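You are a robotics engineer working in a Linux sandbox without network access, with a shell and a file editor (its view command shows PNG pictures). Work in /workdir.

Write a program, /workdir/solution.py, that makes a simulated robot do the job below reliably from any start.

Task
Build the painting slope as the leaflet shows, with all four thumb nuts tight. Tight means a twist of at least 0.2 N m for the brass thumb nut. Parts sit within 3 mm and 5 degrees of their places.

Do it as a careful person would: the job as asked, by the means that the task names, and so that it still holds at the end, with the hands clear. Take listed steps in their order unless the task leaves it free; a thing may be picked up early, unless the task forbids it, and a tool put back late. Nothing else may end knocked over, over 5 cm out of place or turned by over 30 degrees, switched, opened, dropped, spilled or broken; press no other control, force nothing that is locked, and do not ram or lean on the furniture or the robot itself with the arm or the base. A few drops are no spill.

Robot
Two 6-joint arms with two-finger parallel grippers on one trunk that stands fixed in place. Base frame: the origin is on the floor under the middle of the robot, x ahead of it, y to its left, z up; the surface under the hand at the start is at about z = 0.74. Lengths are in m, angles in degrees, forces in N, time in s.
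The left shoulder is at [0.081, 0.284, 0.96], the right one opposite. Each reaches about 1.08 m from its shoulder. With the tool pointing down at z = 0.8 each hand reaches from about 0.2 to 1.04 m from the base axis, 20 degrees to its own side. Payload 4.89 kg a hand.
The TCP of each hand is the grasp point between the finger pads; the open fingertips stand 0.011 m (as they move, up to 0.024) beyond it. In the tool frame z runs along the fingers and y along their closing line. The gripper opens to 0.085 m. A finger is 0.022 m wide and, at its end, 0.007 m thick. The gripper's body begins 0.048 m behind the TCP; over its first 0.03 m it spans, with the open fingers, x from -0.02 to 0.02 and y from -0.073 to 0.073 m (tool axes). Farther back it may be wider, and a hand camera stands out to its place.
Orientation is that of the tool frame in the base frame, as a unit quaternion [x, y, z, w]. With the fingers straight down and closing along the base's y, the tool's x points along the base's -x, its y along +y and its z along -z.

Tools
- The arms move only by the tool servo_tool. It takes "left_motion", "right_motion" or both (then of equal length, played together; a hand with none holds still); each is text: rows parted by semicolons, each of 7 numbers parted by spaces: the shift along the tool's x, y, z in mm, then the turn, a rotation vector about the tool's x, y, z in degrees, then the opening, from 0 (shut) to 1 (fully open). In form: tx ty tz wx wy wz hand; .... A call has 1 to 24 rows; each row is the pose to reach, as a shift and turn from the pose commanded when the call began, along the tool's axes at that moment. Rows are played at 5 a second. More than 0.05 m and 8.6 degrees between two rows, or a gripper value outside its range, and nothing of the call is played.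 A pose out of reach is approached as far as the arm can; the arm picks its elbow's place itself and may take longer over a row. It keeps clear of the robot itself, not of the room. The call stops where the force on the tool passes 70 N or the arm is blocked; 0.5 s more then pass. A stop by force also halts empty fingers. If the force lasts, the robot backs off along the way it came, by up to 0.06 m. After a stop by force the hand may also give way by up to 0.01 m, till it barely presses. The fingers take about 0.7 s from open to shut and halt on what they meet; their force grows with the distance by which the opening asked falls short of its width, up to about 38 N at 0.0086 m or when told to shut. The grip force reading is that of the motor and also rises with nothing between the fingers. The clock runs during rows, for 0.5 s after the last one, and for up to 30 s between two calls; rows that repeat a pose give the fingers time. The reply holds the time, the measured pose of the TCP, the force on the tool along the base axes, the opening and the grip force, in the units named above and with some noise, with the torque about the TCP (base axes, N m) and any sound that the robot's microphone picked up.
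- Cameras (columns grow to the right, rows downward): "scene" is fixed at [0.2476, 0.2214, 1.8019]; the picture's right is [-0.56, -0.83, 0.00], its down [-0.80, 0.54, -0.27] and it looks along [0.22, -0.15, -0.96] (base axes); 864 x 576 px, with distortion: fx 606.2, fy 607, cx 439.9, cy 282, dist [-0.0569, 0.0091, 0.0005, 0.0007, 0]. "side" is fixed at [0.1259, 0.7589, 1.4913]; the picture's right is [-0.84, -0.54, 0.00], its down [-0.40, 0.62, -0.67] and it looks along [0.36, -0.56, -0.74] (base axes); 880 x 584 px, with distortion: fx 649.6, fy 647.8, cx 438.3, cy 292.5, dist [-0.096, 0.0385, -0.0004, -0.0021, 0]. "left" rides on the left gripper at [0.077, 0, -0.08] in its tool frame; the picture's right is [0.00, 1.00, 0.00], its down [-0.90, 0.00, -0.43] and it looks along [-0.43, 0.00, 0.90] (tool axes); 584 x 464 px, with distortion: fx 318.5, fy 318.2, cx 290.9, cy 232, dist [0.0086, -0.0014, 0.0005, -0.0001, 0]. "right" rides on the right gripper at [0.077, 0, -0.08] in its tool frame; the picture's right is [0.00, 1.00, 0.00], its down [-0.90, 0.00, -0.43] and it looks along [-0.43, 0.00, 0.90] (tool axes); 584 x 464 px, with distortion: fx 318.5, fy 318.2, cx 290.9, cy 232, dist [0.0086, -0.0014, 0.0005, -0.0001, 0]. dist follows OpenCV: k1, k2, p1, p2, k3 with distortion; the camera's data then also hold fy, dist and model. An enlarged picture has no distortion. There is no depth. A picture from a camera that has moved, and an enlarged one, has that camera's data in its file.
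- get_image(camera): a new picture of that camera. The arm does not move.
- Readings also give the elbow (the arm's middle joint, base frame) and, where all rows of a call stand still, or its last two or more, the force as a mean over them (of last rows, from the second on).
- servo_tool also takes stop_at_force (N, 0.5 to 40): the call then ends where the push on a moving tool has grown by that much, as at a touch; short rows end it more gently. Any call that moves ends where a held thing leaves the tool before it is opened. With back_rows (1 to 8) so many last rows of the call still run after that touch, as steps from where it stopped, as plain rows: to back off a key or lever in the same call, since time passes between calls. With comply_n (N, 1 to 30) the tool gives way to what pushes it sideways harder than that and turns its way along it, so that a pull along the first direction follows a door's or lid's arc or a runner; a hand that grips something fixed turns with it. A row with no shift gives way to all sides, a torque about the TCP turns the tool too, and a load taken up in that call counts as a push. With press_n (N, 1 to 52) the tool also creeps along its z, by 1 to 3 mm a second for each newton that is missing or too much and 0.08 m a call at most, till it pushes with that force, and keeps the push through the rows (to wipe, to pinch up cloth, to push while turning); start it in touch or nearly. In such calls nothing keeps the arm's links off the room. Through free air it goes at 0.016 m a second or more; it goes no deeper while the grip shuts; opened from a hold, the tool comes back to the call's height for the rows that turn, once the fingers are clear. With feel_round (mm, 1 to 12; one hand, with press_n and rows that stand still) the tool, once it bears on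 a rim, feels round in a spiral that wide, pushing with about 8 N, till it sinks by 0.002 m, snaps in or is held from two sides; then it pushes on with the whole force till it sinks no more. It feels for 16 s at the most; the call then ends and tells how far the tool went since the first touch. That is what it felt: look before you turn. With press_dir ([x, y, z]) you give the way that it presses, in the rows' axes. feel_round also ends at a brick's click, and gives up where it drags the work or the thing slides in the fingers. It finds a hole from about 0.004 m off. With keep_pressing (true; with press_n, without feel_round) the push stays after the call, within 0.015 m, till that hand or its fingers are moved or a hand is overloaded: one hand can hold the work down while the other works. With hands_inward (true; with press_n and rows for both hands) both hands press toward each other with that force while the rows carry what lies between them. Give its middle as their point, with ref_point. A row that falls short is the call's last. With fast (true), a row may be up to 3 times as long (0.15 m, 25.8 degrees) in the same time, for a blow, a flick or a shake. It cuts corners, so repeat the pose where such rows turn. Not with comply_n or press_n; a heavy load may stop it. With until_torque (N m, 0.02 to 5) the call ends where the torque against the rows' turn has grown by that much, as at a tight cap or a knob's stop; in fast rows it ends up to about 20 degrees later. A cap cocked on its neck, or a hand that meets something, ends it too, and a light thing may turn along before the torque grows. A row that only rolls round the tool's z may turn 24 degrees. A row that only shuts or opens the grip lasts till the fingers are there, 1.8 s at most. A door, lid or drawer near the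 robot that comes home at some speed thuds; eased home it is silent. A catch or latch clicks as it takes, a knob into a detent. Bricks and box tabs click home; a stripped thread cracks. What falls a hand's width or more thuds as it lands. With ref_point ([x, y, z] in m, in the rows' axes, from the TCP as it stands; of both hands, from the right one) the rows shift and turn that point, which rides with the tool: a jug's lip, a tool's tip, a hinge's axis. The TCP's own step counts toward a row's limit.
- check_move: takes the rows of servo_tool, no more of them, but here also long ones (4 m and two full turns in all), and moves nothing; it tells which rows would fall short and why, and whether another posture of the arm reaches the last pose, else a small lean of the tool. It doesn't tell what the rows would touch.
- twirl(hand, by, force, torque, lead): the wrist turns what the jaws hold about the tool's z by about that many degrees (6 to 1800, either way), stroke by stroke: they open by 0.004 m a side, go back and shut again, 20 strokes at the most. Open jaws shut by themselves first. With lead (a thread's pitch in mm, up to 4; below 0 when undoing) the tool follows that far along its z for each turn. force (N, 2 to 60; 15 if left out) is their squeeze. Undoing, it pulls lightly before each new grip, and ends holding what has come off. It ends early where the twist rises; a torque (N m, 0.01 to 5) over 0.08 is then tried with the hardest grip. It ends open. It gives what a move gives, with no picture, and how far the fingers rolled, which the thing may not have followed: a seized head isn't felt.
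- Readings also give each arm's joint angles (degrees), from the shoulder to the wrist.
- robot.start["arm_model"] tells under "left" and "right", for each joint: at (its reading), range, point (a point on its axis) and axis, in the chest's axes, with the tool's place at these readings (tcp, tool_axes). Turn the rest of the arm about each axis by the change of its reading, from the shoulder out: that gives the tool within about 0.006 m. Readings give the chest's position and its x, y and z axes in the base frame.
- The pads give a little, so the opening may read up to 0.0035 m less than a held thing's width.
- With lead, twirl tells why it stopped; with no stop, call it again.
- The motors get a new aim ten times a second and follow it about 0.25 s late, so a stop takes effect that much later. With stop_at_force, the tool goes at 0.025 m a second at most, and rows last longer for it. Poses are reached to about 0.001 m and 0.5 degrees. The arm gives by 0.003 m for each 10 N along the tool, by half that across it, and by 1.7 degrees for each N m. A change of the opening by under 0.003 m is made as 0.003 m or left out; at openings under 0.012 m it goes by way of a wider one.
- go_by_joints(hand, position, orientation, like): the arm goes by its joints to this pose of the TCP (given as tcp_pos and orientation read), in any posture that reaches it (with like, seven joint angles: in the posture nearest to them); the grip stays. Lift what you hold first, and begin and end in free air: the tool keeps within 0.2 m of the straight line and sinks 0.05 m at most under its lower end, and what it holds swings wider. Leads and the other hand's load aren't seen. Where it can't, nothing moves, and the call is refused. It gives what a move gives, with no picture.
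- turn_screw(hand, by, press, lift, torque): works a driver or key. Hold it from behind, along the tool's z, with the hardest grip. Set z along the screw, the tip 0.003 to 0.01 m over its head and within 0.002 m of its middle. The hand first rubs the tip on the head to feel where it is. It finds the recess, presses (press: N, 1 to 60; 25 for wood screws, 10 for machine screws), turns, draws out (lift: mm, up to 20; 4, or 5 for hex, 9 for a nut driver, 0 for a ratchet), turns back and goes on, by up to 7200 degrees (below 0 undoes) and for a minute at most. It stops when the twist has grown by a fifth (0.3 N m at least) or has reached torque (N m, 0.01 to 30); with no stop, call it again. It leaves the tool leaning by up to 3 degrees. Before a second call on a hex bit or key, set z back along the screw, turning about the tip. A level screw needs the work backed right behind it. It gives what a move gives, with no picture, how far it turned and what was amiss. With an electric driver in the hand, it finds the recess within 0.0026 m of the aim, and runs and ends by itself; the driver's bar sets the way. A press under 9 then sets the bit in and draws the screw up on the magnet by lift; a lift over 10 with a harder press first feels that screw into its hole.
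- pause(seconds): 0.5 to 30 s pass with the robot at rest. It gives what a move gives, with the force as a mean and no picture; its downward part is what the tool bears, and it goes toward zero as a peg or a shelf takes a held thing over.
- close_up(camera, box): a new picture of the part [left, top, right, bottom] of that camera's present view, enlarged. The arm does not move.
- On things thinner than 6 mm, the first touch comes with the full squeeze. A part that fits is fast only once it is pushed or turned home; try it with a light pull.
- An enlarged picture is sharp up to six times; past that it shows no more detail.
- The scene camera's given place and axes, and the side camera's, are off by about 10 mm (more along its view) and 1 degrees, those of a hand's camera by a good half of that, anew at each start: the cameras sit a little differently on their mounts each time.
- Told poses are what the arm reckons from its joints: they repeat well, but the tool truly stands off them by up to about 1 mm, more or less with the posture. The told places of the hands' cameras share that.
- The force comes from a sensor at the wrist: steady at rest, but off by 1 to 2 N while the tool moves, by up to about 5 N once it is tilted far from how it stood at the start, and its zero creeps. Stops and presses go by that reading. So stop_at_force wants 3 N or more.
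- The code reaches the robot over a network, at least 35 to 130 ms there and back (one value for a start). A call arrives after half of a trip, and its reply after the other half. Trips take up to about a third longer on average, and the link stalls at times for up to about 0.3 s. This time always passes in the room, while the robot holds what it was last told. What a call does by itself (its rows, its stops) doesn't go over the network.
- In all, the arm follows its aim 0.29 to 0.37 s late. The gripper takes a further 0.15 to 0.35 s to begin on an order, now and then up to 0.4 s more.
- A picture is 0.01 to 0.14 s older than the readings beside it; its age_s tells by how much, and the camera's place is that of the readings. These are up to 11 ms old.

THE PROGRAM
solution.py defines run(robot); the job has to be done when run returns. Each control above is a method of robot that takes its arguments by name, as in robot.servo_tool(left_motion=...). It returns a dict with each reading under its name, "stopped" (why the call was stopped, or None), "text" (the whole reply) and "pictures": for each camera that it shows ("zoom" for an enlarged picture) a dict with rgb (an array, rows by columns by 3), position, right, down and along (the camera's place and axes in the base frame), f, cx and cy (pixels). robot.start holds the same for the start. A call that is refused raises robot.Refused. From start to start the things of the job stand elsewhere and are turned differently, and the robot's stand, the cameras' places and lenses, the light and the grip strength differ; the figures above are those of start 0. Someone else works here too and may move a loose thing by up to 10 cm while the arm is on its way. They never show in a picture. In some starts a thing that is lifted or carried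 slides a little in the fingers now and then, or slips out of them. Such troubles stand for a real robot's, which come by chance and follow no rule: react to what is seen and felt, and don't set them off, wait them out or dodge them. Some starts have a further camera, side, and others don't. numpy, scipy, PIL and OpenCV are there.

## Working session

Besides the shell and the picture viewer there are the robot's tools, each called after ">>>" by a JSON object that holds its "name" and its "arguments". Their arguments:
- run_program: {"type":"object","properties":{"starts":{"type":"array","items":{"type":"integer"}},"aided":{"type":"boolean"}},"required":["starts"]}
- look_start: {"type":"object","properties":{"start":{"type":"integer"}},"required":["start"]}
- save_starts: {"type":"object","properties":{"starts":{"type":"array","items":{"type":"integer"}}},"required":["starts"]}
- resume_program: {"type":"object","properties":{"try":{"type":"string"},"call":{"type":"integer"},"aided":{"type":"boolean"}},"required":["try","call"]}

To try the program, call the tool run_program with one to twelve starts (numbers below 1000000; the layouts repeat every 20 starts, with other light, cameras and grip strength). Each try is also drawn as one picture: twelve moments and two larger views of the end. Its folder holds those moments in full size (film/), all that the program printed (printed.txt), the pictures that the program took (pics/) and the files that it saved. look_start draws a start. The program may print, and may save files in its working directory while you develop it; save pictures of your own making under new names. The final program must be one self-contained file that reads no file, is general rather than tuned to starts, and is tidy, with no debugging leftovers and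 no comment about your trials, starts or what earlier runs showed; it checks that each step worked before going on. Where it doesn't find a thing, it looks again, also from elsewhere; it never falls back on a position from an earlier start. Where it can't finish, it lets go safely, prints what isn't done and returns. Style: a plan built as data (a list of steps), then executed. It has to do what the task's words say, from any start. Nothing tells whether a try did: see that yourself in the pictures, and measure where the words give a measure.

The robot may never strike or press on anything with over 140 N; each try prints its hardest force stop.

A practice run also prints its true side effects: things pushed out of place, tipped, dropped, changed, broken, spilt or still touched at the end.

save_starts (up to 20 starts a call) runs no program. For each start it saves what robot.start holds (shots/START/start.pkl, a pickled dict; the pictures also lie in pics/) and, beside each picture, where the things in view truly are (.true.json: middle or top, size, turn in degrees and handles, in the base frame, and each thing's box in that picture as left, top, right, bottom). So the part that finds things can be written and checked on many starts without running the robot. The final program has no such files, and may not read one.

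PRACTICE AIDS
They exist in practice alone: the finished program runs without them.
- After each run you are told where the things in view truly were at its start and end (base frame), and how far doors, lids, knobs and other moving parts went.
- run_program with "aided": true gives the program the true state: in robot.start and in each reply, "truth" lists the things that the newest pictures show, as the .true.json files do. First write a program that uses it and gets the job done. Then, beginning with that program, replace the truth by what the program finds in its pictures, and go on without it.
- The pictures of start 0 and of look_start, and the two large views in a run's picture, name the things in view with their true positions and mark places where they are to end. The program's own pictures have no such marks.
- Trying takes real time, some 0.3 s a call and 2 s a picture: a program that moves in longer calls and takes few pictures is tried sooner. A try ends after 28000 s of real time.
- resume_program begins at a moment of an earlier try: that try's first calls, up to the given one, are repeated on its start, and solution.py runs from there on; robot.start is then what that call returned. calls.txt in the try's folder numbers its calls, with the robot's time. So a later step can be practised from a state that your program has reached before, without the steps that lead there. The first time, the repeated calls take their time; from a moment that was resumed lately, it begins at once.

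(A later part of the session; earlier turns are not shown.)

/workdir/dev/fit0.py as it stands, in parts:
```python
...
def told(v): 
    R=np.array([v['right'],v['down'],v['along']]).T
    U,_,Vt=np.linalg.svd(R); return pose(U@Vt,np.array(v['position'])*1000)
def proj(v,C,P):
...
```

View /tmp/a.png

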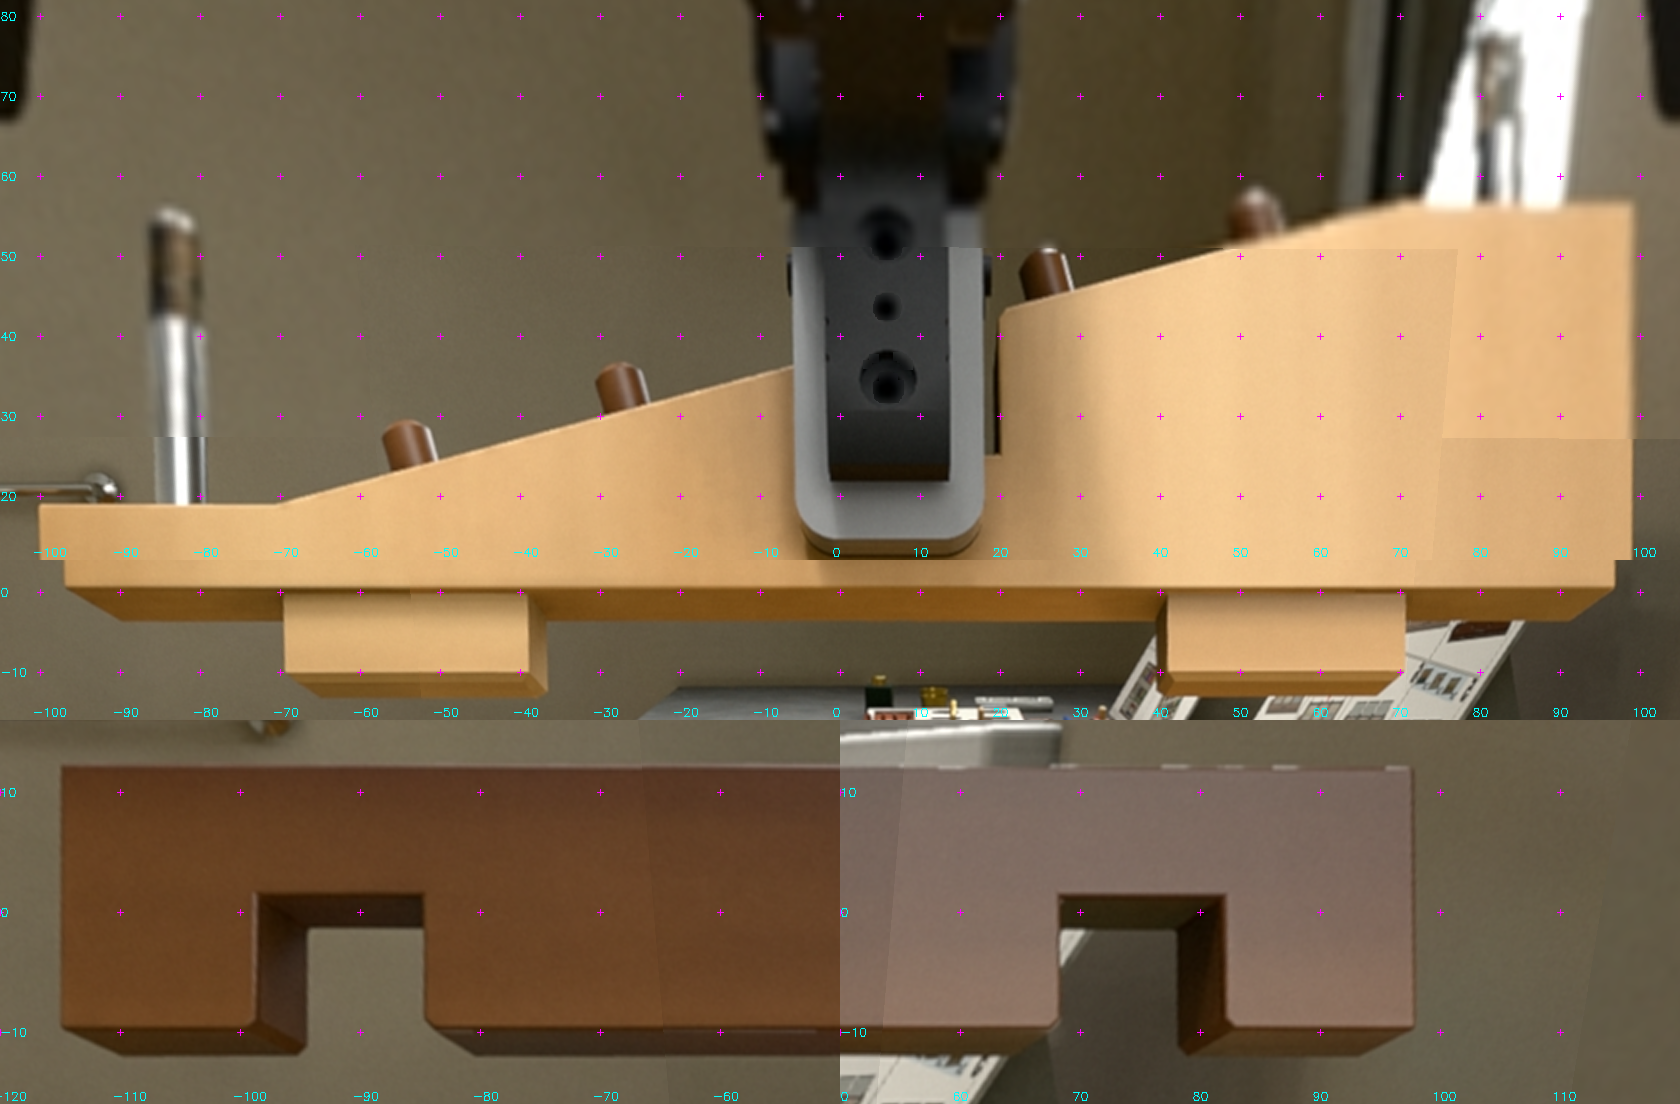

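```bash
mkdir -p /workdir/src && cd /workdir/src && cat > a_geometry.py <<'EOF'
"""Builds the painting slope: cheeks, tie bar, slats, rails and thumb nuts, in the leaflet's order.

Lengths are in mm and angles in degrees; a pose is a 4 x 4 matrix in the robot's base frame.
Parts are found in overview pictures, measured by fitting their edges in hand camera pictures,
set in under force stops, and checked in their places before the next step begins.
"""
import itertools
from dataclasses import dataclass, field

import cv2
import numpy as np
from scipy.spatial import ConvexHull
from scipy.spatial.transform import Rotation

inv, norm = np.linalg.inv, np.linalg.norm
X, Y, Z = np.eye(3)


# ---------------------------------------------------------------- poses

def pose(rotation=None, position=(0, 0, 0)):
    matrix = np.eye(4)
    matrix[:3, 3] = position
    if rotation is not None:
        matrix[:3, :3] = rotation
    return matrix


def shift(x=0.0, y=0.0, z=0.0):
    return pose(None, (x, y, z))


def spin(axis, degrees):
    return pose(Rotation.from_rotvec(np.asarray(axis) * degrees, degrees=True).as_matrix())


def from_twist(twist):
    """The pose that is a shift (three numbers) and a rotation vector (three more) away."""
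    return pose(Rotation.from_rotvec(twist[3:], degrees=True).as_matrix(), twist[:3])


def to_twist(matrix):
    return np.r_[matrix[:3, 3], Rotation.from_matrix(matrix[:3, :3]).as_rotvec(degrees=True)]


def apart(a, b):
    """Distance and angle between two poses."""
    twist = to_twist(inv(a) @ b)
    return norm(twist[:3]), norm(twist[3:])


def apply(matrix, points):
    return np.asarray(points, float) @ matrix[:3, :3].T + matrix[:3, 3]


def unit(vectors):
    return vectors / np.maximum(norm(vectors, axis=-1, keepdims=True), 1e-9)


def heading(vector):
    return np.degrees(np.arctan2(vector[1], vector[0]))


def angle(a, b):
    return np.degrees(np.arccos(np.clip(unit(a) @ unit(b), -1, 1)))


def frame(x_axis, z_axis, position=(0, 0, 0)):
    """The pose with this z axis and its x axis as near to x_axis as that allows."""
    z_axis = unit(np.asarray(z_axis, float))
    y_axis = unit(np.cross(z_axis, x_axis))
    return pose(np.c_[np.cross(y_axis, z_axis), y_axis, z_axis], position)


def circle(centre, axis, radius, count):
    across = frame(X if abs(axis[0]) < 0.9 else Y, axis)[:3, :2].T
    turns = np.linspace(0, 2 * np.pi, count, endpoint=False)
    return centre + radius * np.c_[np.cos(turns), np.sin(turns)] @ across


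def corners(xs, ys, zs):
    return np.array(list(itertools.product(xs, ys, zs)), float)


# ---------------------------------------------------------------- shapes

class Shape:
    """A rigid thing: edges and round posts to look for, and the convex solids that it fills."""

    def __init__(self, name=""):
        self.name = name
        self.points = self.tangents = self.corners = np.zeros((0, 3))
        self.marks = np.zeros(0, bool)
        self.posts, self.solids = [], []
        self.tags = []

    def trace(self, points, tangents, mark=False):
        self.tags += [len(set(self.tags))] * len(points)
        self.points = np.r_[self.points, points]
        self.tangents = np.r_[self.tangents, np.broadcast_to(tangents, points.shape)]
        self.marks = np.r_[self.marks, np.full(len(points), mark)]

    def edge(self, a, b, mark=False):
        a, b = np.array(a, float), np.array(b, float)
        length = norm(b - a)
        if length > 4:
            places = np.linspace(1.8, length - 1.8, int(3 + length / 6))
            self.trace(a + np.outer(places, unit(b - a)), unit(b - a), mark)

    def outline(self, points, mark=False):
        for a, b in zip(points, np.roll(points, -1, axis=0)):
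            self.edge(a, b, mark)

    def ring(self, centre, axis, radius, mark=False):
        points = circle(np.array(centre, float), axis, radius, int(10 + 2.5 * radius))
        self.trace(points, unit(np.cross(axis, points - centre)), mark)

    def solid(self, points):
        points = np.array(points, float)
        self.corners = np.r_[self.corners, points]
        self.solids.append(np.unique(ConvexHull(points).equations.round(5), axis=0))

    def plate(self, profile, thickness, pieces=None):
        """A profile in x and z, drawn out along y; pieces are its convex parts."""
        faces = [[(x, side * thickness / 2, z) for x, z in profile] for side in (-1, 1)]
        for face in faces:
            self.outline(face)
        for a, b in zip(*faces):
            self.edge(a, b)
        for piece in pieces or [profile]:
            self.solid([(x, side * thickness / 2, z) for x, z in piece for side in (-1, 1)])

    def post(self, foot, axis, length, radius):
        foot = np.array(foot, float)
        self.posts.append((foot, axis, length, radius))
        self.solid(np.r_[circle(foot, axis, radius, 10),
                         circle(foot + axis * length, axis, radius, 10)])

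    def edges_from(self, eye):
        """Points, tangents and marks of all edges, with the posts' outlines as seen from eye."""
        points, tangents = [self.points], [self.tangents]
        for foot, axis, length, radius in self.posts:
            toward = eye - foot - axis * ((eye - foot) @ axis)
            lean = radius / max(norm(toward), radius)
            places = np.linspace(1, length - 1.5, int(3 + length / 4))
            if lean < 0.4:
                for side in (-1, 1):
                    out = lean * unit(toward) + side * np.sqrt(1 - lean ** 2) * np.cross(axis, unit(toward))
                    points.append(foot + radius * out + np.outer(places, axis))
                    tangents.append(np.tile(axis, (len(places), 1)))
        points, tangents = np.concatenate(points), np.concatenate(tangents)
        return points, tangents, np.r_[self.marks, np.zeros(len(points) - len(self.marks), bool)]

    def hides(self, eye, points, grow=-0.15):
        """Which of the points the solids hide from eye."""
        hidden = np.zeros(len(points), bool)
        for planes in self.solids:
            outside = planes[:, :3] @ eye + planes[:, 3] - grow
            rate = (points - eye) @ planes[:, :3].T
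            crossing = -outside / np.where(abs(rate) < 1e-9, 1e-9, rate)
            enters = np.where(rate < 0, crossing, 0).max(axis=1)
            leaves = np.where(rate >= 0, crossing, 1).min(axis=1)
            hidden |= enters < np.minimum(leaves, 1)
        return hidden

    def clearance(self, points):
        """How far each point is outside the solids, at least; below zero inside."""
        return np.min([(points @ planes[:, :3].T + planes[:, 3]).max(axis=1)
                       for planes in self.solids], axis=0)


def rectangle(left, right, low, high):
    return [(left, low), (right, low), (right, high), (left, high)]


SLOPE = 15.0
SPAN = 90.0                      # from the middle of a bar to each cheek
BAR_END = 115.0
TENON_X, TENON_LENGTH = 55.0, 11.0
LOW_SEAT, SLOPE_END, CHEEK_END = 16.0, 68.0, 96.0
NOTCH_X, NOTCH_FLOOR = 13.0, 21.5
PEG_XS, PEG_LENGTH = 26.08 * np.arange(-2, 3), 7.0
STUD_X = 82.0
PEG_AXIS = spin(Y, -SLOPE)[:3, 2]


def cheek_height(x):
    return LOW_SEAT + (np.clip(x, -SLOPE_END, SLOPE_END) + SLOPE_END) * np.tan(np.radians(SLOPE))


STUD_TOPS = {-STUD_X: LOW_SEAT + 37.0, STUD_X: cheek_height(STUD_X) + 25.0}


def base_shape():
    """Origin in the middle of the top face, x up the slope."""
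    shape = Shape("base")
    shape.plate(rectangle(-105, 105, -18, 0), 240)
    for x, y, z in corners((-TENON_X, TENON_X), (-SPAN, SPAN), (0,)):
        shape.outline([(x + a, y + b, z) for a, b in rectangle(-15.3, 15.3, -5.3, 5.3)], mark=True)
    return shape


def cheek_shape():
    """Origin in the middle of the underside, x toward the high end."""
    shape = Shape("cheek")
    left, right = NOTCH_X - 5.3, NOTCH_X + 5.3
    top = {x: (x, cheek_height(x)) for x in (-CHEEK_END, -SLOPE_END, left, right, SLOPE_END, CHEEK_END)}
    shape.plate([(-CHEEK_END, 0), (CHEEK_END, 0), top[CHEEK_END], top[SLOPE_END], top[right],
                 (right, NOTCH_FLOOR), (left, NOTCH_FLOOR), top[left], top[-SLOPE_END], top[-CHEEK_END]], 14,
                [rectangle(-CHEEK_END, CHEEK_END, 0, LOW_SEAT), rectangle(left - 1, right + 1, 0, NOTCH_FLOOR),
                 [(-SLOPE_END, 0), (left, 0), top[left], top[-SLOPE_END]],
                 [(right, 0), (CHEEK_END, 0), top[CHEEK_END], top[SLOPE_END], top[right]]])
    for x in (-TENON_X, TENON_X):
        shape.plate(rectangle(x - 15, x + 15, -TENON_LENGTH, 0), 10)
    for x in PEG_XS:
        foot = np.array([x, 0, cheek_height(x)])
        shape.post(foot, PEG_AXIS, PEG_LENGTH, 3)
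        shape.ring(foot, PEG_AXIS, 3)
        shape.ring(foot + PEG_AXIS * (PEG_LENGTH - 0.8), PEG_AXIS, 3, mark=True)
    for x, stud_top in STUD_TOPS.items():
        shape.post((x, 0, cheek_height(x)), Z, stud_top - cheek_height(x), 3)
        shape.ring((x, 0, stud_top - 0.8), Z, 3)
    return shape


def tie_shape():
    """Origin in the middle, x along it, the notches open toward -z."""
    shape = Shape("tie bar")
    inner, outer = SPAN - 7.3, SPAN + 7.3
    half = [(inner, -12), (inner, 0), (outer, 0), (outer, -12), (BAR_END, -12), (BAR_END, 12)]
    shape.plate(half + [(-x, z) for x, z in half[::-1]], 10,
                [rectangle(-BAR_END, BAR_END, 0, 12), rectangle(-inner, inner, -12, 12),
                 rectangle(outer, BAR_END, -12, 12), rectangle(-BAR_END, -outer, -12, 12)])
    return shape


def bar_shape(name, width, thickness, hole):
    """Origin in the middle, x along it, the holes along z."""
    shape = Shape(name)
    shape.plate(rectangle(-BAR_END, BAR_END, -thickness / 2, thickness / 2), width)
    for centre in corners((-SPAN, SPAN), (0,), (-thickness / 2, thickness / 2)):
        shape.ring(centre, Z, hole / 2, mark=True)
    return shape


def nut_shape():
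    """Origin in the middle of the knurled wheel, the boss toward -z."""
    shape = Shape("nut")
    shape.post((0, 0, -5), Z, 10, 12.8)
    shape.post((0, 0, -9), Z, 4, 8)
    for z, radius in ((5, 12.5), (-5, 12.5), (-9, 8)):
        shape.ring((0, 0, z), Z, radius)
    for z in (5, -9):
        shape.ring((0, 0, z), Z, 3.3, mark=True)
    return shape


BASE, CHEEK, TIE, NUT = base_shape(), cheek_shape(), tie_shape(), nut_shape()
SLAT = bar_shape("slat", 20, 9, 6.8)
RAIL = bar_shape("thin rail", 24, 12, 7.0)
LEDGE = bar_shape("thick ledge", 24, 24, 7.0)


def fingertip(gap):
    """How far the fingertips stand beyond the TCP: they swing on parallel links."""
    return np.sqrt(57.5 ** 2 - (gap / 2 - 5.7) ** 2) - 33.0


def gripper_shape(gap):
    """The hand in its tool frame, with the fingers this far apart."""
    shape = Shape("hand")
    face, tip = gap / 2, fingertip(gap)
    for side in (-1, 1):
        flip = np.array([1, side, 1])
        shape.solid(corners((-11, 11), (face, face + 7), (tip - 37.5, tip)) * flip)
        shape.solid(np.r_[corners((-7.5, 7.5), (face + 6, face + 13), (tip - 6,)),
                          corners((-7.5, 7.5), (face + 6, face + 16), (tip - 10, tip - 38))] * flip)
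        shape.solid(corners((-14, 14), (face + 1.5, face + 31), (tip - 57, tip - 39)) * flip)
        shape.solid(np.r_[corners((-19.5, 19.5), (face + 1.5, face + 13), (tip - 39, tip - 50)),
                          corners((-19.5, 19.5), (5, 20), (-80,))] * flip)
        shape.solid(np.r_[corners((-14, 14), (face + 20, face + 31), (tip - 46,)),
                          corners((-14, 14), (30, face + 38), (-80,))] * flip)
    return shape
EOF
cat > b_vision.py <<'EOF'
from a_geometry import *  # build: drop


# ---------------------------------------------------------------- pictures and edge fitting

@dataclass(eq=False)
class Thing:
    shape: Shape
    pose: np.ndarray


class Camera:
    """A camera, with the correction from the pose that it is told to have to its true one."""

    def __init__(self, name):
        self.name, self.mount = name, np.eye(4)


class View:
    """One picture. gripper is the hand that carried the camera, if any."""

    def __init__(self, camera, picture, gripper=None):
        self.camera, self.gripper = camera, gripper
        self.rgb = picture["rgb"]
        self.smooth = cv2.GaussianBlur(self.rgb.astype(np.float32), (0, 0), 0.7)
        self.size = np.array(self.rgb.shape[1::-1])
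        self.focal = np.array([picture["f"], picture.get("fy", picture["f"])])
        self.centre = np.array([picture["cx"], picture["cy"]])
        self.lens = np.array(picture.get("dist", np.zeros(5)), float)
        axes = Rotation.from_matrix(np.c_[picture["right"], picture["down"], picture["along"]])
        self.told = pose(axes.as_matrix(), np.array(picture["position"]) * 1000)

    @property
    def pose(self):
        return self.told @ self.camera.mount

    def project(self, points):
        local = apply(inv(self.pose), points)
        x, y = np.clip(local[:, :2] / np.maximum(local[:, 2:], 1e-3), -1.5, 1.5).T
        k1, k2, p1, p2, k3 = self.lens
        r = x * x + y * y
        swell = 1 + r * (k1 + r * (k2 + r * k3))
        return np.c_[x * swell + 2 * p1 * x * y + p2 * (r + 2 * x * x),
                     y * swell + p1 * (r + 2 * y * y) + 2 * p2 * x * y] * self.focal + self.centre

    def inside(self, pixels, border=3):
        return ((pixels > border) & (pixels < self.size - 1 - border)).all(axis=-1)

    def colours(self, pixels):
        pixels = pixels.astype(np.float32)
        return cv2.remap(self.smooth, pixels[..., 0], pixels[..., 1], cv2.INTER_LINEAR,
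                         borderMode=cv2.BORDER_REPLICATE)

    def sees(self, points, blockers):
        """Which points are in the picture with neither the fingers nor a blocker before them."""
        seen = self.inside(self.project(points))
        eye = self.pose[:3, 3]
        hiders = [(thing, -0.15) for thing in blockers] + ([(self.gripper, 1.2)] if self.gripper else [])
        for thing, grow in hiders:
            if seen.any():
                back = inv(thing.pose)
                seen[seen] = ~thing.shape.hides(apply(back, eye), apply(back, points[seen]), grow)
        return seen


@dataclass
class Edges:
    """What pictures show across a thing's edges, one row for each point on them."""
    offsets: np.ndarray      # pixels from the expected edge to the best few edges found
    strengths: np.ndarray    # how sharp those are, 0 to 1
    slopes: np.ndarray       # pixels for each unit of twist of the thing, then of the camera's mount
    noise: np.ndarray        # pixels by which a true edge may be off
    scales: np.ndarray       # pixels for each mm
    marks: np.ndarray        # whether the point is on a hole, slot or peg
    points: np.ndarray
    index: np.ndarray


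def find_edges(thing, view, blockers, reach):
    """Searches the picture up to reach (mm) to both sides of each visible edge of the thing."""
    eye = view.pose[:3, 3]
    local, tangents, marks = thing.shape.edges_from(apply(inv(thing.pose), eye))
    points = apply(thing.pose, local)
    pixels = view.project(points)
    along = view.project(apply(thing.pose, local + 0.1 * tangents)) - pixels
    scales = view.focal[0] / norm(points - eye, axis=1)
    keep = view.sees(points, [thing, *blockers]) & (norm(along, axis=1) > 0.025 * scales)
    if not keep.any():
        return None
    local, points, pixels, scales, marks = (a[keep] for a in (local, points, pixels, scales, marks))
    along = unit(along[keep])
    across = np.c_[-along[:, 1], along[:, 0]]
    limits = np.clip(reach * scales, 1.5, 40)
    steps = np.arange(-np.ceil(limits.max()) - 1, np.ceil(limits.max()) + 1.1, 0.5)
    line = pixels[:, None] + across[:, None] * steps[:, None]
    sideways = (along * np.clip(0.6 * scales, 0.5, 2.5)[:, None])[:, None]
    profile = sum(view.colours(line + k * sideways) for k in (-1, -0.5, 0, 0.5, 1)) / 5
    profile = 16 * np.sqrt(profile + 12)
    contrast = norm(profile[:, 2:] - profile[:, :-2], axis=2) * view.inside(line[:, 1:-1], 1)
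    before, middle, after = contrast[:, :-2], contrast[:, 1:-1], contrast[:, 2:]
    places = steps[2:-2] + 0.25 * (before - after) / np.minimum(before - 2 * middle + after, -1e-6)
    peaks = np.where((middle > before) & (middle >= after) & (abs(places) < limits[:, None]), middle, 0)
    best = np.argsort(-peaks, axis=1)[:, :4]
    peaks, offsets = np.take_along_axis(peaks, best, 1), np.take_along_axis(places, best, 1)
    strengths = np.clip((peaks - 2.5) / 10, 0, 1)
    gradient = np.stack([((view.project(points + 0.1 * axis) - pixels) * across).sum(axis=1) / 0.1
                         for axis in (X, Y, Z)], axis=1)
    slopes = []
    for holder, sign in ((thing.pose, 1), (view.pose, -1)):
        pull = sign * gradient @ holder[:3, :3]
        slopes += [pull, np.radians(np.cross(apply(inv(holder), points), pull))]
    return Edges(np.where(strengths > 0, offsets, 1e3), strengths, np.hstack(slopes),
                 np.hypot(0.35, 0.12 * scales), scales, marks, local, np.flatnonzero(keep))


def gather_edges(thing, views, blockers, reach):
    found = [edges for edges in (find_edges(thing, view, blockers, reach) for view in views) if edges]
    if found:
        return Edges(*(np.concatenate(column) for column in zip(*(vars(e).values() for e in found))))


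def agreement(edges, twists, blur):
    """For each twist and point: how well a found edge agrees, and how far off that edge is."""
    misses = edges.offsets - (twists @ edges.slopes.T)[..., None]
    width = np.hypot(edges.noise, blur * edges.scales)[:, None]
    fits = edges.strengths / (1 + (misses / (2 * width)) ** 2) ** 2
    best = fits.argmax(axis=-1)[..., None]
    return np.take_along_axis(fits, best, -1)[..., 0], np.take_along_axis(misses, best, -1)[..., 0]


def settle(edges, twist, so_far, spread, blurs):
    """Robust least squares for the twist, which with so_far should stay within spread of zero."""
    for blur in blurs:
        weights, misses = agreement(edges, twist, blur)
        weights = weights / (edges.noise ** 2 + (blur * edges.scales) ** 2) / 8
        information = edges.slopes.T @ (weights[:, None] * edges.slopes) + np.diag(spread ** -2.0)
        twist = twist + np.linalg.solve(information, edges.slopes.T @ (weights * misses)
                                        - (so_far + twist) / spread ** 2)
    return twist, information


@dataclass
class Fit:
    pose: np.ndarray
    score: float = 0.0       # the share of the visible edges that the pictures show
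    marks: float = 0.0       # the same for holes, slots and pegs alone; 1 if none is in view
    count: int = 0
    doubt: np.ndarray = field(default_factory=lambda: np.full(6, 99.0))


def fit(shape, guess, views, spread, blockers=(), mount_spread=None):
    """The pose near guess that fits the pictures; spread is the guess's error along its own axes.

    With mount_spread the mount of the views' camera is corrected as well.
    """
    thing, camera = Thing(shape, guess), views[0].camera
    first_mount = camera.mount
    spread = np.r_[spread, np.full(6, 1e-6) if mount_spread is None else mount_spread].astype(float)
    reach, random = None, np.random.default_rng(0)
    for final in (False, False, False, True):
        if reach is None:
            lever = np.radians(norm(shape.corners, axis=1).max())
            reach = 2.0 * norm(np.r_[spread[:3], spread[6:9]], np.inf) + 1.5 * lever * spread[5] + 0.5
            edges = gather_edges(thing, views, blockers, reach)
            if edges is None:
                return Fit(guess)
            few = Edges(*(column[::1 + len(column) // 250] for column in vars(edges).values()))
            draws = np.r_[np.zeros((1, 12)), random.normal(size=(600, 12)) * spread]
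            draws = draws[np.argsort(-agreement(few, draws, reach / 10)[0].sum(axis=1))[:8]]
            blurs = np.repeat(np.geomspace(reach / 8, 0.1, 5), 2)
            draws = np.array([settle(few, draw, np.zeros(12), spread, blurs)[0] for draw in draws])
            merit = agreement(few, draws, 0.1)[0].mean(axis=1) - 0.004 * ((draws / spread) ** 2).sum(axis=1)
            twist = draws[merit.argmax()]
        else:
            edges = gather_edges(thing, views, blockers, 1.5)
            if edges is None:
                return Fit(guess)
            so_far = np.r_[to_twist(inv(guess) @ thing.pose), to_twist(inv(first_mount) @ camera.mount)]
            twist, information = settle(edges, np.zeros(12), so_far, spread,
                                        (0, 0, 0) if final else (0.3, 0.3, 0.15, 0.15, 0, 0))
        thing.pose = thing.pose @ from_twist(twist[:6])
        if mount_spread is not None:
            camera.mount = camera.mount @ from_twist(twist[6:])
    weights, misses = agreement(edges, twist, 0)
    shown = (abs(misses) < 2.5 * edges.noise) & (weights > 0.05)
    return Fit(thing.pose, shown.mean(), shown[edges.marks].mean() if edges.marks.any() else 1.0,
               len(shown), np.sqrt(np.diag(inv(information)))[:6])
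EOF
cat > /workdir/dev/draw.py <<'EOF'
import sys; sys.path.insert(0,'/workdir/src')
from b_vision import *
import pickle
np.set_printoptions(precision=2,suppress=True,linewidth=170)
def overlay(view,things,scale=2,blockers=(),hand=True):
    im=cv2.resize(view.rgb,None,fx=scale,fy=scale,interpolation=cv2.INTER_CUBIC)
    eye=view.pose[:3,3]
    for t in things:
        P=apply(t.pose,t.shape.edges_from(apply(inv(t.pose),eye))[0])
        s=view.sees(P,[*things,*blockers])
        for q in view.project(P[s]):
            q=((q+0.5)*scale-0.5)*16
            cv2.circle(im,(int(q[0]),int(q[1])),20,(0,255,255),-1,cv2.LINE_AA,4)
    if hand and view.gripper:
        g=view.gripper; 
        k=0
        for q in view.project(apply(g.pose,g.shape.corners)):
            q=((q+0.5)*scale-0.5)*16
            cv2.circle(im,(int(q[0]),int(q[1])),40,(255,0,0),-1,cv2.LINE_AA,4)
    return im
def sheet(ims,cols,path):
    h=max(i.shape[0] for i in ims); w=max(i.shape[1] for i in ims)
    W=np.zeros((h*((len(ims)+cols-1)//cols),w*cols,3),np.uint8)
    for k,i in enumerate(ims): W[(k//cols)*h:(k//cols)*h+i.shape[0],(k%cols)*w:(k%cols)*w+i.shape[1]]=i
    cv2.imwrite(path,W[...,::-1])
NOM=pose(np.c_[[0,1,0],[-0.90238,0,-0.43094],[-0.43094,0,0.90238]],(77,0,-80))
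def mk(cam,p):
    v=View(cam,p); v.gripper=Thing(gripper_shape(p['gap']),v.told@inv(NOM)); return v
def features(thing,views,blockers=()):
    """per-feature residual translation"""
    rows={}
    for v in views:
        e=find_edges(thing,v,blockers,1.5)
        if e is None: continue
        w,m=agreement(e,np.zeros(12),0.6)
        n=len(thing.shape.points)
        for i,ix in enumerate(e.index):
            if w[i]<0.1: continue
            if ix<n: key=('e',thing.shape.tags[ix]); pts=thing.shape.points[np.array(thing.shape.tags)==key[1]]; c=pts.mean(0); ring=norm(pts[0]-pts[-1])<3 and len(pts)>10
            else:
                k=int(np.argmin([norm(np.cross(e.points[i]-f,a))+abs(norm(np.cross(e.points[i]-f,a))-r)*5 for f,a,l,r in thing.shape.posts])); key=('p',k); f,a,l,r=thing.shape.posts[k]; c=f+a*((e.points[i]-f)@a); ring=True
            rad=unit(e.points[i]-c)@e.slopes[i,:3] if ring else 0
            rows.setdefault(key,[c if key[0]=='e' else thing.shape.posts[key[1]][0],ring,[]])[2].append(np.r_[e.slopes[i,:3],rad,m[i],w[i]/e.noise[i]**2])
    for key,(c,ring,R) in sorted(rows.items()):
        R=np.array(R); A=R[:,:4]; w=R[:,5].copy()
        if len(R)<8: continue
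        for it in range(5):
            H=A.T@(w[:,None]*A)+np.eye(4)*0.3; x=np.linalg.solve(H,A.T@(w*R[:,4])); w=R[:,5]/(1+((A@x-R[:,4])/0.5)**2)
        sd=np.sqrt(np.diag(inv(H)))
        print(key,'ring' if ring else 'line',c,len(R),' '.join('%5.2f'%a if s<0.15 else '    .' for a,s in zip(x,sd)))
EOF
cat > /workdir/dev/m4.py <<'EOF'
from draw import *
import time
log={v['name']:v for v in pickle.load(open('/workdir/runs/003_start0/log.pkl','rb'))}
cam=Camera('right'); V={n:mk(cam,p) for n,p in log.items()}
t=time.time()
f=fit(BASE,shift(565,105,767),[v for n,v in V.items() if n.startswith('base')],[2,2,1,.5,.5,1],mount_spread=[4,4,4,.5,.5,.5]); print(f,to_twist(cam.mount),time.time()-t)
base=Thing(BASE,f.pose)
cv=[v for n,v in V.items() if n.startswith('cheek')]
c1=Thing(CHEEK,shift(550,-70,760));c2=Thing(CHEEK,shift(550,-125,760))
for c,o in ((c1,c2),(c2,c1)):
    t=time.time(); f=fit(CHEEK,c.pose,cv,[1,1,1,.5,.5,.5],[o,base]); c.pose=f.pose; print(to_twist(f.pose),f.score,f.marks,f.count,f.doubt,time.time()-t)
features(c1,cv,[c2,base])
sheet([overlay(V[n],[c1,c2,base],1.5) for n in ('cheek0','cheek1_2','fing0.25','fingz1.00')],2,'/tmp/a.png')
EOF
cd /workdir/dev && python3 m4.py
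```

```text
Fit(pose=array([[  1.  ,  -0.01,  -0.  , 565.62],
       [  0.01,   1.  ,   0.  , 105.65],
       [  0.  ,  -0.  ,   1.  , 767.41],
       [  0.  ,   0.  ,   0.  ,   1.  ]]), score=np.float64(0.9802705749718151), marks=np.float64(0.9893129770992366), count=1774, doubt=array([0.06, 0.06, 0.24, 0.06, 0.07, 0.17])) [-3.99  0.78 -2.81 -0.4  -0.3   0.57] 0.09802627563476562
[550.64 -69.42 760.07  -0.17  -0.13   0.35] 0.7031339031339031 0.6237288135593221 3510 [0.03 0.03 0.03 0.05 0.03 0.02] 0.35563015937805176
[ 550.66 -124.56  760.11   -0.37   -0.2     0.36] 0.6794217687074829 0.5904255319148937 3528 [0.03 0.04 0.03 0.07 0.03 0.02] 0.36920642852783203
('e', 0) line [-0. -7.  0.] 125     .  0.08 -0.26     .
('e', 1) line [96.   -7.   26.22] 32 -1.21  0.03     .     .
('e', 2) line [82.   -7.   52.44] 48     . -0.12 -0.23     .
('e', 3) line [43.15 -7.   45.78] 92     . -0.03     .     .
('e', 4) line [18.3  -7.   30.31] 46  0.46  0.43     .     .
('e', 5) line [13.  -7.  21.5] 26     . -0.16  0.14     .
('e', 6) line [ 7.7  -7.   28.89] 17 -0.44 -0.26     .     .
('e', 7) line [-30.15  -7.    26.14] 135     . -0.16     .     .
('e', 8) line [-82.  -7.  16.] 50     . -0.14 -0.41     .
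('e', 9) line [-96.  -7.   8.] 33 -0.41  0.69     .     .
('e', 10) line [-0.  7.  0.] 146     .  0.04  0.12     .
('e', 11) line [96.    7.   26.22] 41  0.17 -0.24     .     .
('e', 12) line [82.    7.   52.44] 42     . -0.03 -0.15     .
('e', 13) line [43.15  7.   45.78] 92     . -0.04     .     .
('e', 14) line [18.3   7.   30.31] 44  0.24 -0.21     .     .
('e', 15) line [13.   7.  21.5] 32     .  0.05  0.19     .
('e', 16) line [ 7.7   7.   28.89] 25  0.21 -0.13     .     .
('e', 17) line [-30.15   7.    26.14] 125     .  0.08     .     .
('e', 18) line [-82.   7.  16.] 48     . -0.02 -0.38     .
('e', 19) line [-96.   7.   8.] 20 -0.32 -0.64     .     .
('e', 20) line [-96.  -0.   0.] 10 -0.11     .     .     .
('e', 22) line [96.   -0.   52.44] 25     .     .     .     .
('e', 24) line [18.3  -0.   39.12] 49  0.41     .     .     .
('e', 25) line [18.3 -0.  21.5] 45  0.12     .     .     .
('e', 27) line [ 7.7  -0.   36.28] 50 -0.15     .     .     .
('e', 29) line [-96.  -0.  16.] 40 -0.12     .     .     .
('e', 30) line [-55.  -5. -11.] 24     .     .     .     .
('e', 31) line [-40.   -5.   -5.5] 10     .     .     .     .
('e', 33) line [-70.   -5.   -5.5] 12     .     .     .     .
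('e', 34) line [-55.   5. -11.] 31     .     .     .     .
('e', 35) line [-40.    5.   -5.5] 8  0.26     .     .     .
('e', 37) line [-70.    5.   -5.5] 8 -0.12     .     .     .
('e', 39) line [-40.  -0. -11.] 18     .     .     .     .
('e', 46) line [ 55.   5. -11.] 38     . -0.56     .     .
('e', 47) line [70.   5.  -5.5] 9  0.90     .     .     .
('e', 49) line [40.   5.  -5.5] 9  0.16 -0.39     .     .
('e', 54) ring [-52.16   0.    20.24] 79 -0.51  0.03  0.04 -0.17
('e', 55) ring [-53.76   0.    26.23] 107 -0.30  0.09  0.36 -0.08
('e', 56) ring [-26.08   0.    27.23] 81 -0.24 -0.03  0.15 -0.08
('e', 57) ring [-27.68   0.    33.22] 118 -0.18 -0.05  0.40 -0.01
('e', 58) ring [-0.    0.   34.22] 106  0.01  0.01  0.20 -0.09
('e', 59) ring [-1.6   0.   40.21] 131 -0.04 -0.03  0.44 -0.03
('e', 60) ring [26.08  0.   41.21] 94  0.24 -0.03  0.21 -0.12
('e', 61) ring [24.48  0.   47.2 ] 111  0.02 -0.11  0.59  0.05
('e', 62) ring [52.16  0.   48.2 ] 92  0.31 -0.01  0.28 -0.23
('e', 63) ring [50.56  0.   54.19] 108  0.23 -0.08  0.34  0.04
('e', 64) ring [-82.    0.   52.2] 114  0.03 -0.14 -0.42 -0.25
('e', 65) ring [82.    0.   76.64] 31  0.26 -0.05 -0.41 -0.13
('p', 0) ring [-52.16   0.    20.24] 60     .  0.11     . -0.14
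('p', 1) ring [-26.08   0.    27.23] 51     . -0.12     . -0.10
('p', 2) ring [ 0.    0.   34.22] 57     . -0.13     . -0.12
('p', 3) ring [26.08  0.   41.21] 56     . -0.16     . -0.12
('p', 4) ring [52.16  0.   48.2 ] 56     .  0.17     . -0.16
('p', 5) ring [-82.   0.  16.] 191 -0.12 -0.29     . -0.07
('p', 6) ring [82.    0.   52.44] 88  0.27 -0.12     . -0.08
```

View /tmp/a.png

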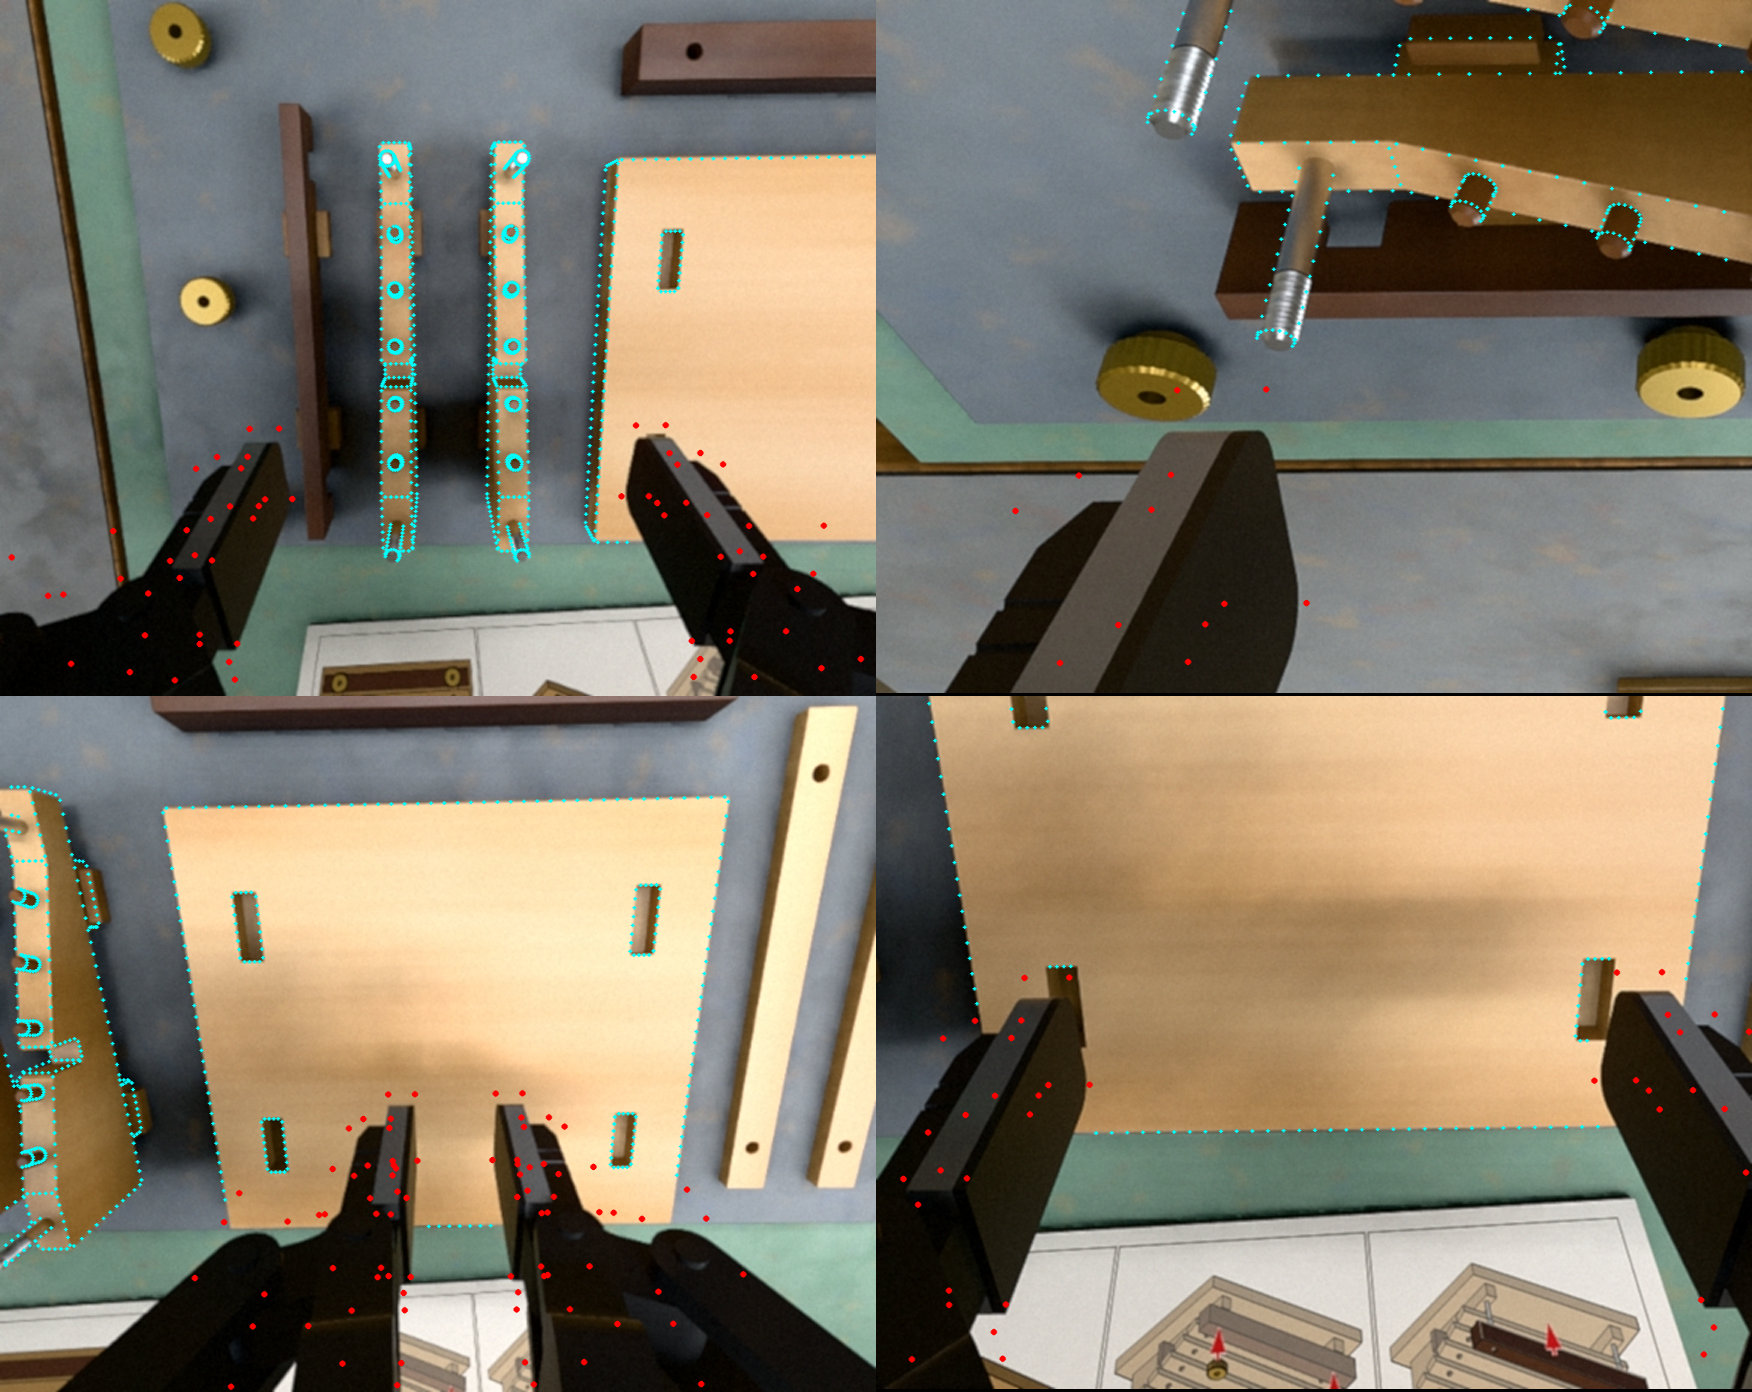

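```bash
cd /workdir && python3 -c "
import json,glob
seen=set()
for f in glob.glob('shots/*/pics/*.true.json'):
    for t in json.load(open(f))['things']:
        if t['name'] not in seen:
            seen.add(t['name'])
            if t['name'] in ('leaflet','grey drawing board','clear pane'): print(f,t)
print(seen)
"
cat > src/c_hand.py <<'EOF'
from b_vision import *  # build: drop


# ---------------------------------------------------------------- the hands

DOWN = pose(np.diag([-1.0, 1.0, -1.0]))
CAMERA_IN_TOOL = pose(np.c_[(0, 1, 0), (-0.90238, 0, -0.43094), (-0.43094, 0, 0.90238)], (77, 0, -80))
FULL_GAP = 85.3


class Setback(Exception):
    """A step did not work this time."""


def yaw_of(tool):
    """How far the tool is turned about the vertical from its usual way of pointing down."""
    _, _, z, w = Rotation.from_matrix((tool @ DOWN)[:3, :3]).as_quat(canonical=True)
    return np.degrees(2 * np.arctan2(z, w))


def tool_at(position, yaw=0.0, lean=0.0):
    """The tool pointing down, turned by yaw, its tip swung toward its camera's side by lean."""
    return pose(None, position) @ spin(Z, yaw) @ spin(Y, lean) @ DOWN


def tool_viewing(point, distance, yaw=0.0, lean=15.0):
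    """The tool pose whose camera has the point in the middle of its picture."""
    camera = tool_at((0, 0, 0), yaw, lean) @ CAMERA_IN_TOOL
    return tool_at(point - camera[:3, 2] * distance - camera[:3, 3], yaw, lean)


def between(a, b, step, turn):
    """Poses from a (left out) to b, turning about the vertical the way that the wrist can."""
    yaws = yaw_of(a), yaw_of(b)
    leans = [to_twist(spin(Z, -yaw) @ tool @ DOWN)[3:] for yaw, tool in zip(yaws, (a, b))]
    travel, swing = norm(b[:3, 3] - a[:3, 3]), np.hypot(yaws[1] - yaws[0], norm(leans[1] - leans[0]))
    count = int(max(1, np.ceil(travel / step), np.ceil(swing / turn)))
    return [pose(None, (1 - k) * a[:3, 3] + k * b[:3, 3]) @ spin(Z, (1 - k) * yaws[0] + k * yaws[1])
            @ from_twist(np.r_[0, 0, 0, (1 - k) * leans[0] + k * leans[1]]) @ DOWN
            for k in np.arange(1, count + 1) / count]


class Hand:
    """One arm with its gripper and camera. aim is the pose last commanded, pose the one read."""

    def __init__(self, robot, side):
        self.robot, self.side = robot, side
        self.camera = Camera(side)
        self.opening = 1.0
        self.read(robot.start)
        self.aim = self.pose.copy()

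    def read(self, reply):
        reading = {key[len(self.side) + 1:]: value for key, value in reply.items()
                   if key.startswith(self.side + "_")}
        self.pose = pose(Rotation.from_quat(reading["orientation"]).as_matrix(),
                         np.array(reading["tcp_pos"]) * 1000)
        self.gap = reading["finger_gap"] * 1000
        self.force = np.array(reading.get("mean force", reading["ft_force"]), float)
        self.torque = np.array(reading["torque"], float)
        self.reply = reply
        return reply

    def rows(self, poses):
        return "; ".join(" ".join(f"{value:.3f}" for value in (*to_twist(inv(self.aim) @ p), self.opening))
                         for p in poses)

    def play(self, poses, **options):
        """Runs through the poses; returns why the robot stopped, or None."""
        for first in range(0, len(poses), 24):
            part = poses[first:first + 24]
            reply = self.read(self.robot.servo_tool(**{self.side + "_motion": self.rows(part)}, **options))
            if reply["stopped"] or "press_n" in options or "comply_n" in options:
                self.aim = self.pose.copy()
            else:
                self.aim = part[-1].copy()
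            if reply["stopped"]:
                return reply["stopped"]

    def go(self, target, step=40.0, turn=7.0, **options):
        return self.play(between(self.aim, target, step, turn) + [target] * 2, **options)

    def grip(self, gap):
        self.opening = float(np.clip(gap / FULL_GAP, 0, 1))
        self.play([self.aim] * 2)

    def rest(self, seconds=0.5):
        self.read(self.robot.pause(seconds=seconds))

    def look(self, box=None):
        """A picture from the hand's camera, of all that it sees or enlarged to a box of that."""
        if box is None:
            picture = self.robot.get_image(camera=self.side)["pictures"][self.side]
        else:
            picture = self.robot.close_up(camera=self.side, box=[int(v) for v in box])["pictures"]["zoom"]
        view = View(self.camera, picture)
        self.pose = view.told @ inv(CAMERA_IN_TOOL)
        view.gripper = Thing(gripper_shape(self.gap), self.pose)
        return view
EOF
cat > dev/rec.py <<'EOF'
# recording wrapper: keeps every picture with the gap, logs calls
import pickle, time, numpy as np
class Rec:
    def __init__(s,robot):
        s.robot=robot; s.start=robot.start; s.Refused=robot.Refused; s.last=robot.start; s.n=0; s.log=[]; s.name=''; s.truth=robot.start.get('truth'); s.f=open('calls.log','w'); s.t0=time.time()
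    def __getattr__(s,k):
        fn=getattr(s.robot,k)
        def call(**kw):
            t=time.time(); r=fn(**kw); s.n+=1
            if 'left_tcp_pos' in r: s.last=r
            if r.get('truth'): s.truth=r['truth']
            for c,p in r['pictures'].items():
                cam=kw.get('camera'); q={a:b for a,b in p.items() if a!='rgb'}
                q.update(n=s.n,cam=cam,name=s.name,file='pics/%03d_%s.png'%(s.n,c),gap=s.last.get(str(cam)+'_finger_gap',0)*1000,truth=r.get('truth'))
                s.log.append(q); s.save()
            o={a:b for a,b in kw.items() if 'motion' not in a}
            side=[a[:-7] for a in kw if 'motion' in a] or ([kw['hand']] if 'hand' in kw else [])
            msg='%d %.0fs(%.1f) %s %s %s'%(s.n,time.time()-s.t0,time.time()-t,k,side,o)
            for h in side:
                if h+'_tcp_pos' in r: msg+=' p%s F%s T%s g%.1f'%(np.round(np.array(r[h+'_tcp_pos'])*1000,1).tolist(),r[h+'_ft_force'],r[h+'_torque'],r[h+'_finger_gap']*1000)
            if r.get('stopped'): msg+=' STOP '+str(r['stopped'])
            extra=[l for l in r['text'].split('\n') if not l.startswith(('left_','right_','chest','time_s','stopped')) and 'joints allow' not in l and k not in('get_image','close_up')]
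            s.f.write(msg+' '+' | '.join(extra)+'\n'); s.f.flush()
            return r
        return call
    def save(s): pickle.dump(s.log,open('log.pkl','wb'))
def load(run):
    from PIL import Image
    log=pickle.load(open(run+'/log.pkl','rb'))
    class P(dict):
        def __missing__(d,k):
            if k=='rgb': return np.array(Image.open(run+'/'+d['file']).convert('RGB'))
            raise KeyError(k)
    return [P(q) for q in log]
EOF
cat > solution.py <<'EOF'
import sys; sys.path[:0]=['/workdir/dev','/workdir/src']
from c_hand import *
from rec import Rec
np.set_printoptions(precision=2,suppress=True,linewidth=170)
def run(robot):
    robot=Rec(robot)
    L=Hand(robot,'left'); R=Hand(robot,'right')
    L.go(tool_at((350,750,1050)))
    def calib(H):
        B=np.array([565,105,767.])
        for k,(dx,dy,d,y,p) in enumerate([(0,0,270,0,15),(-40,110,300,0,10),(-40,-110,300,0,10),(0,0,270,80,15),(0,0,290,80,-15),(0,0,270,-80,15),(0,0,290,-80,-15),(0,0,290,0,40),(-30,0,290,0,-10)]):
            H.go(tool_viewing(B+(dx,dy,0),d,y,p)); robot.name='%scal%d'%(H.side[0],k); H.look()
    def around(H,name,at,d,zoom,views):
        for k,(y,p) in enumerate(views):
            H.go(tool_viewing(np.array(at,float),d,y,p)); robot.name='%s%d'%(name,k); H.look()
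            for z in zoom: H.look(z)
    calib(R)
    Q=[[60,60,292,244],[292,60,524,244],[60,200,292,384],[292,200,524,384]]
    around(R,'cheek',(550,-100,790),220,Q,[(0,25),(-80,-10),(80,-10),(0,-5)])
    around(R,'nut',(530,-230,757),200,[[243,193,341,271]],[(0,25),(80,-20),(0,-15)])
    around(R,'ledge',(415,15,773),200,[[243,193,341,271]],[(0,25),(70,0)])
    around(R,'rail',(320,156,757),200,[[243,193,341,271]],[(0,25),(70,0)])
    R.go(tool_at((550,0,950)))
    for a in (0.1,0.1,0.1,0.1,-0.2,-0.3,0.5,-0.5,1,-1,0.3,0.3):
        R.go(R.aim@spin(Z,a)); robot.name='t'; R.look([280,220,300,240]); print(a,to_twist(inv(R.aim)@R.pose))
    R.go(tool_at((350,-750,1050)))
    calib(L)
    around(L,'slat',(450,317,758),200,[[243,193,341,271]],[(0,25),(70,0),(-70,0)])
    L.go(tool_at((350,750,1050))); robot.name='scene'; robot.get_image(camera='scene')
EOF
```

```text
shots/3/pics/000_side.true.json {'name': 'grey drawing board', 'centre': [0.51, 0.01, 0.748], 'size': [0.76, 0.35, 0.017], 'yaw': -90.0, 'tilt': 0, 'foot_top_z': [0.74, 0.757], 'box': [324, 174, 562, 447]}
shots/9/pics/000_side.true.json {'name': 'leaflet', 'centre': [0.819, 0.194, 0.873], 'size': [0.42, 0.193, 0.265], 'yaw': -87.0, 'tilt': 0, 'foot_top_z': [0.74, 1.005], 'box': [75, 67, 370, 349]}
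shots/2/pics/000_side.true.json {'name': 'clear pane', 'centre': [0.689, -0.695, 0.777], 'size': [0.09, 0.002, 0.065], 'yaw': -90.0, 'tilt': 3, 'foot_top_z': [0.745, 0.81], 'box': [200, 110, 223, 148]}
{'leaflet', 'clear pane', 'sloping cheek', 'thin rail', 'notched tie bar', 'blue painting shirt', 'thick ledge', 'beech slat', 'brass thumb nut', 'grey drawing board', 'slope base'}
```

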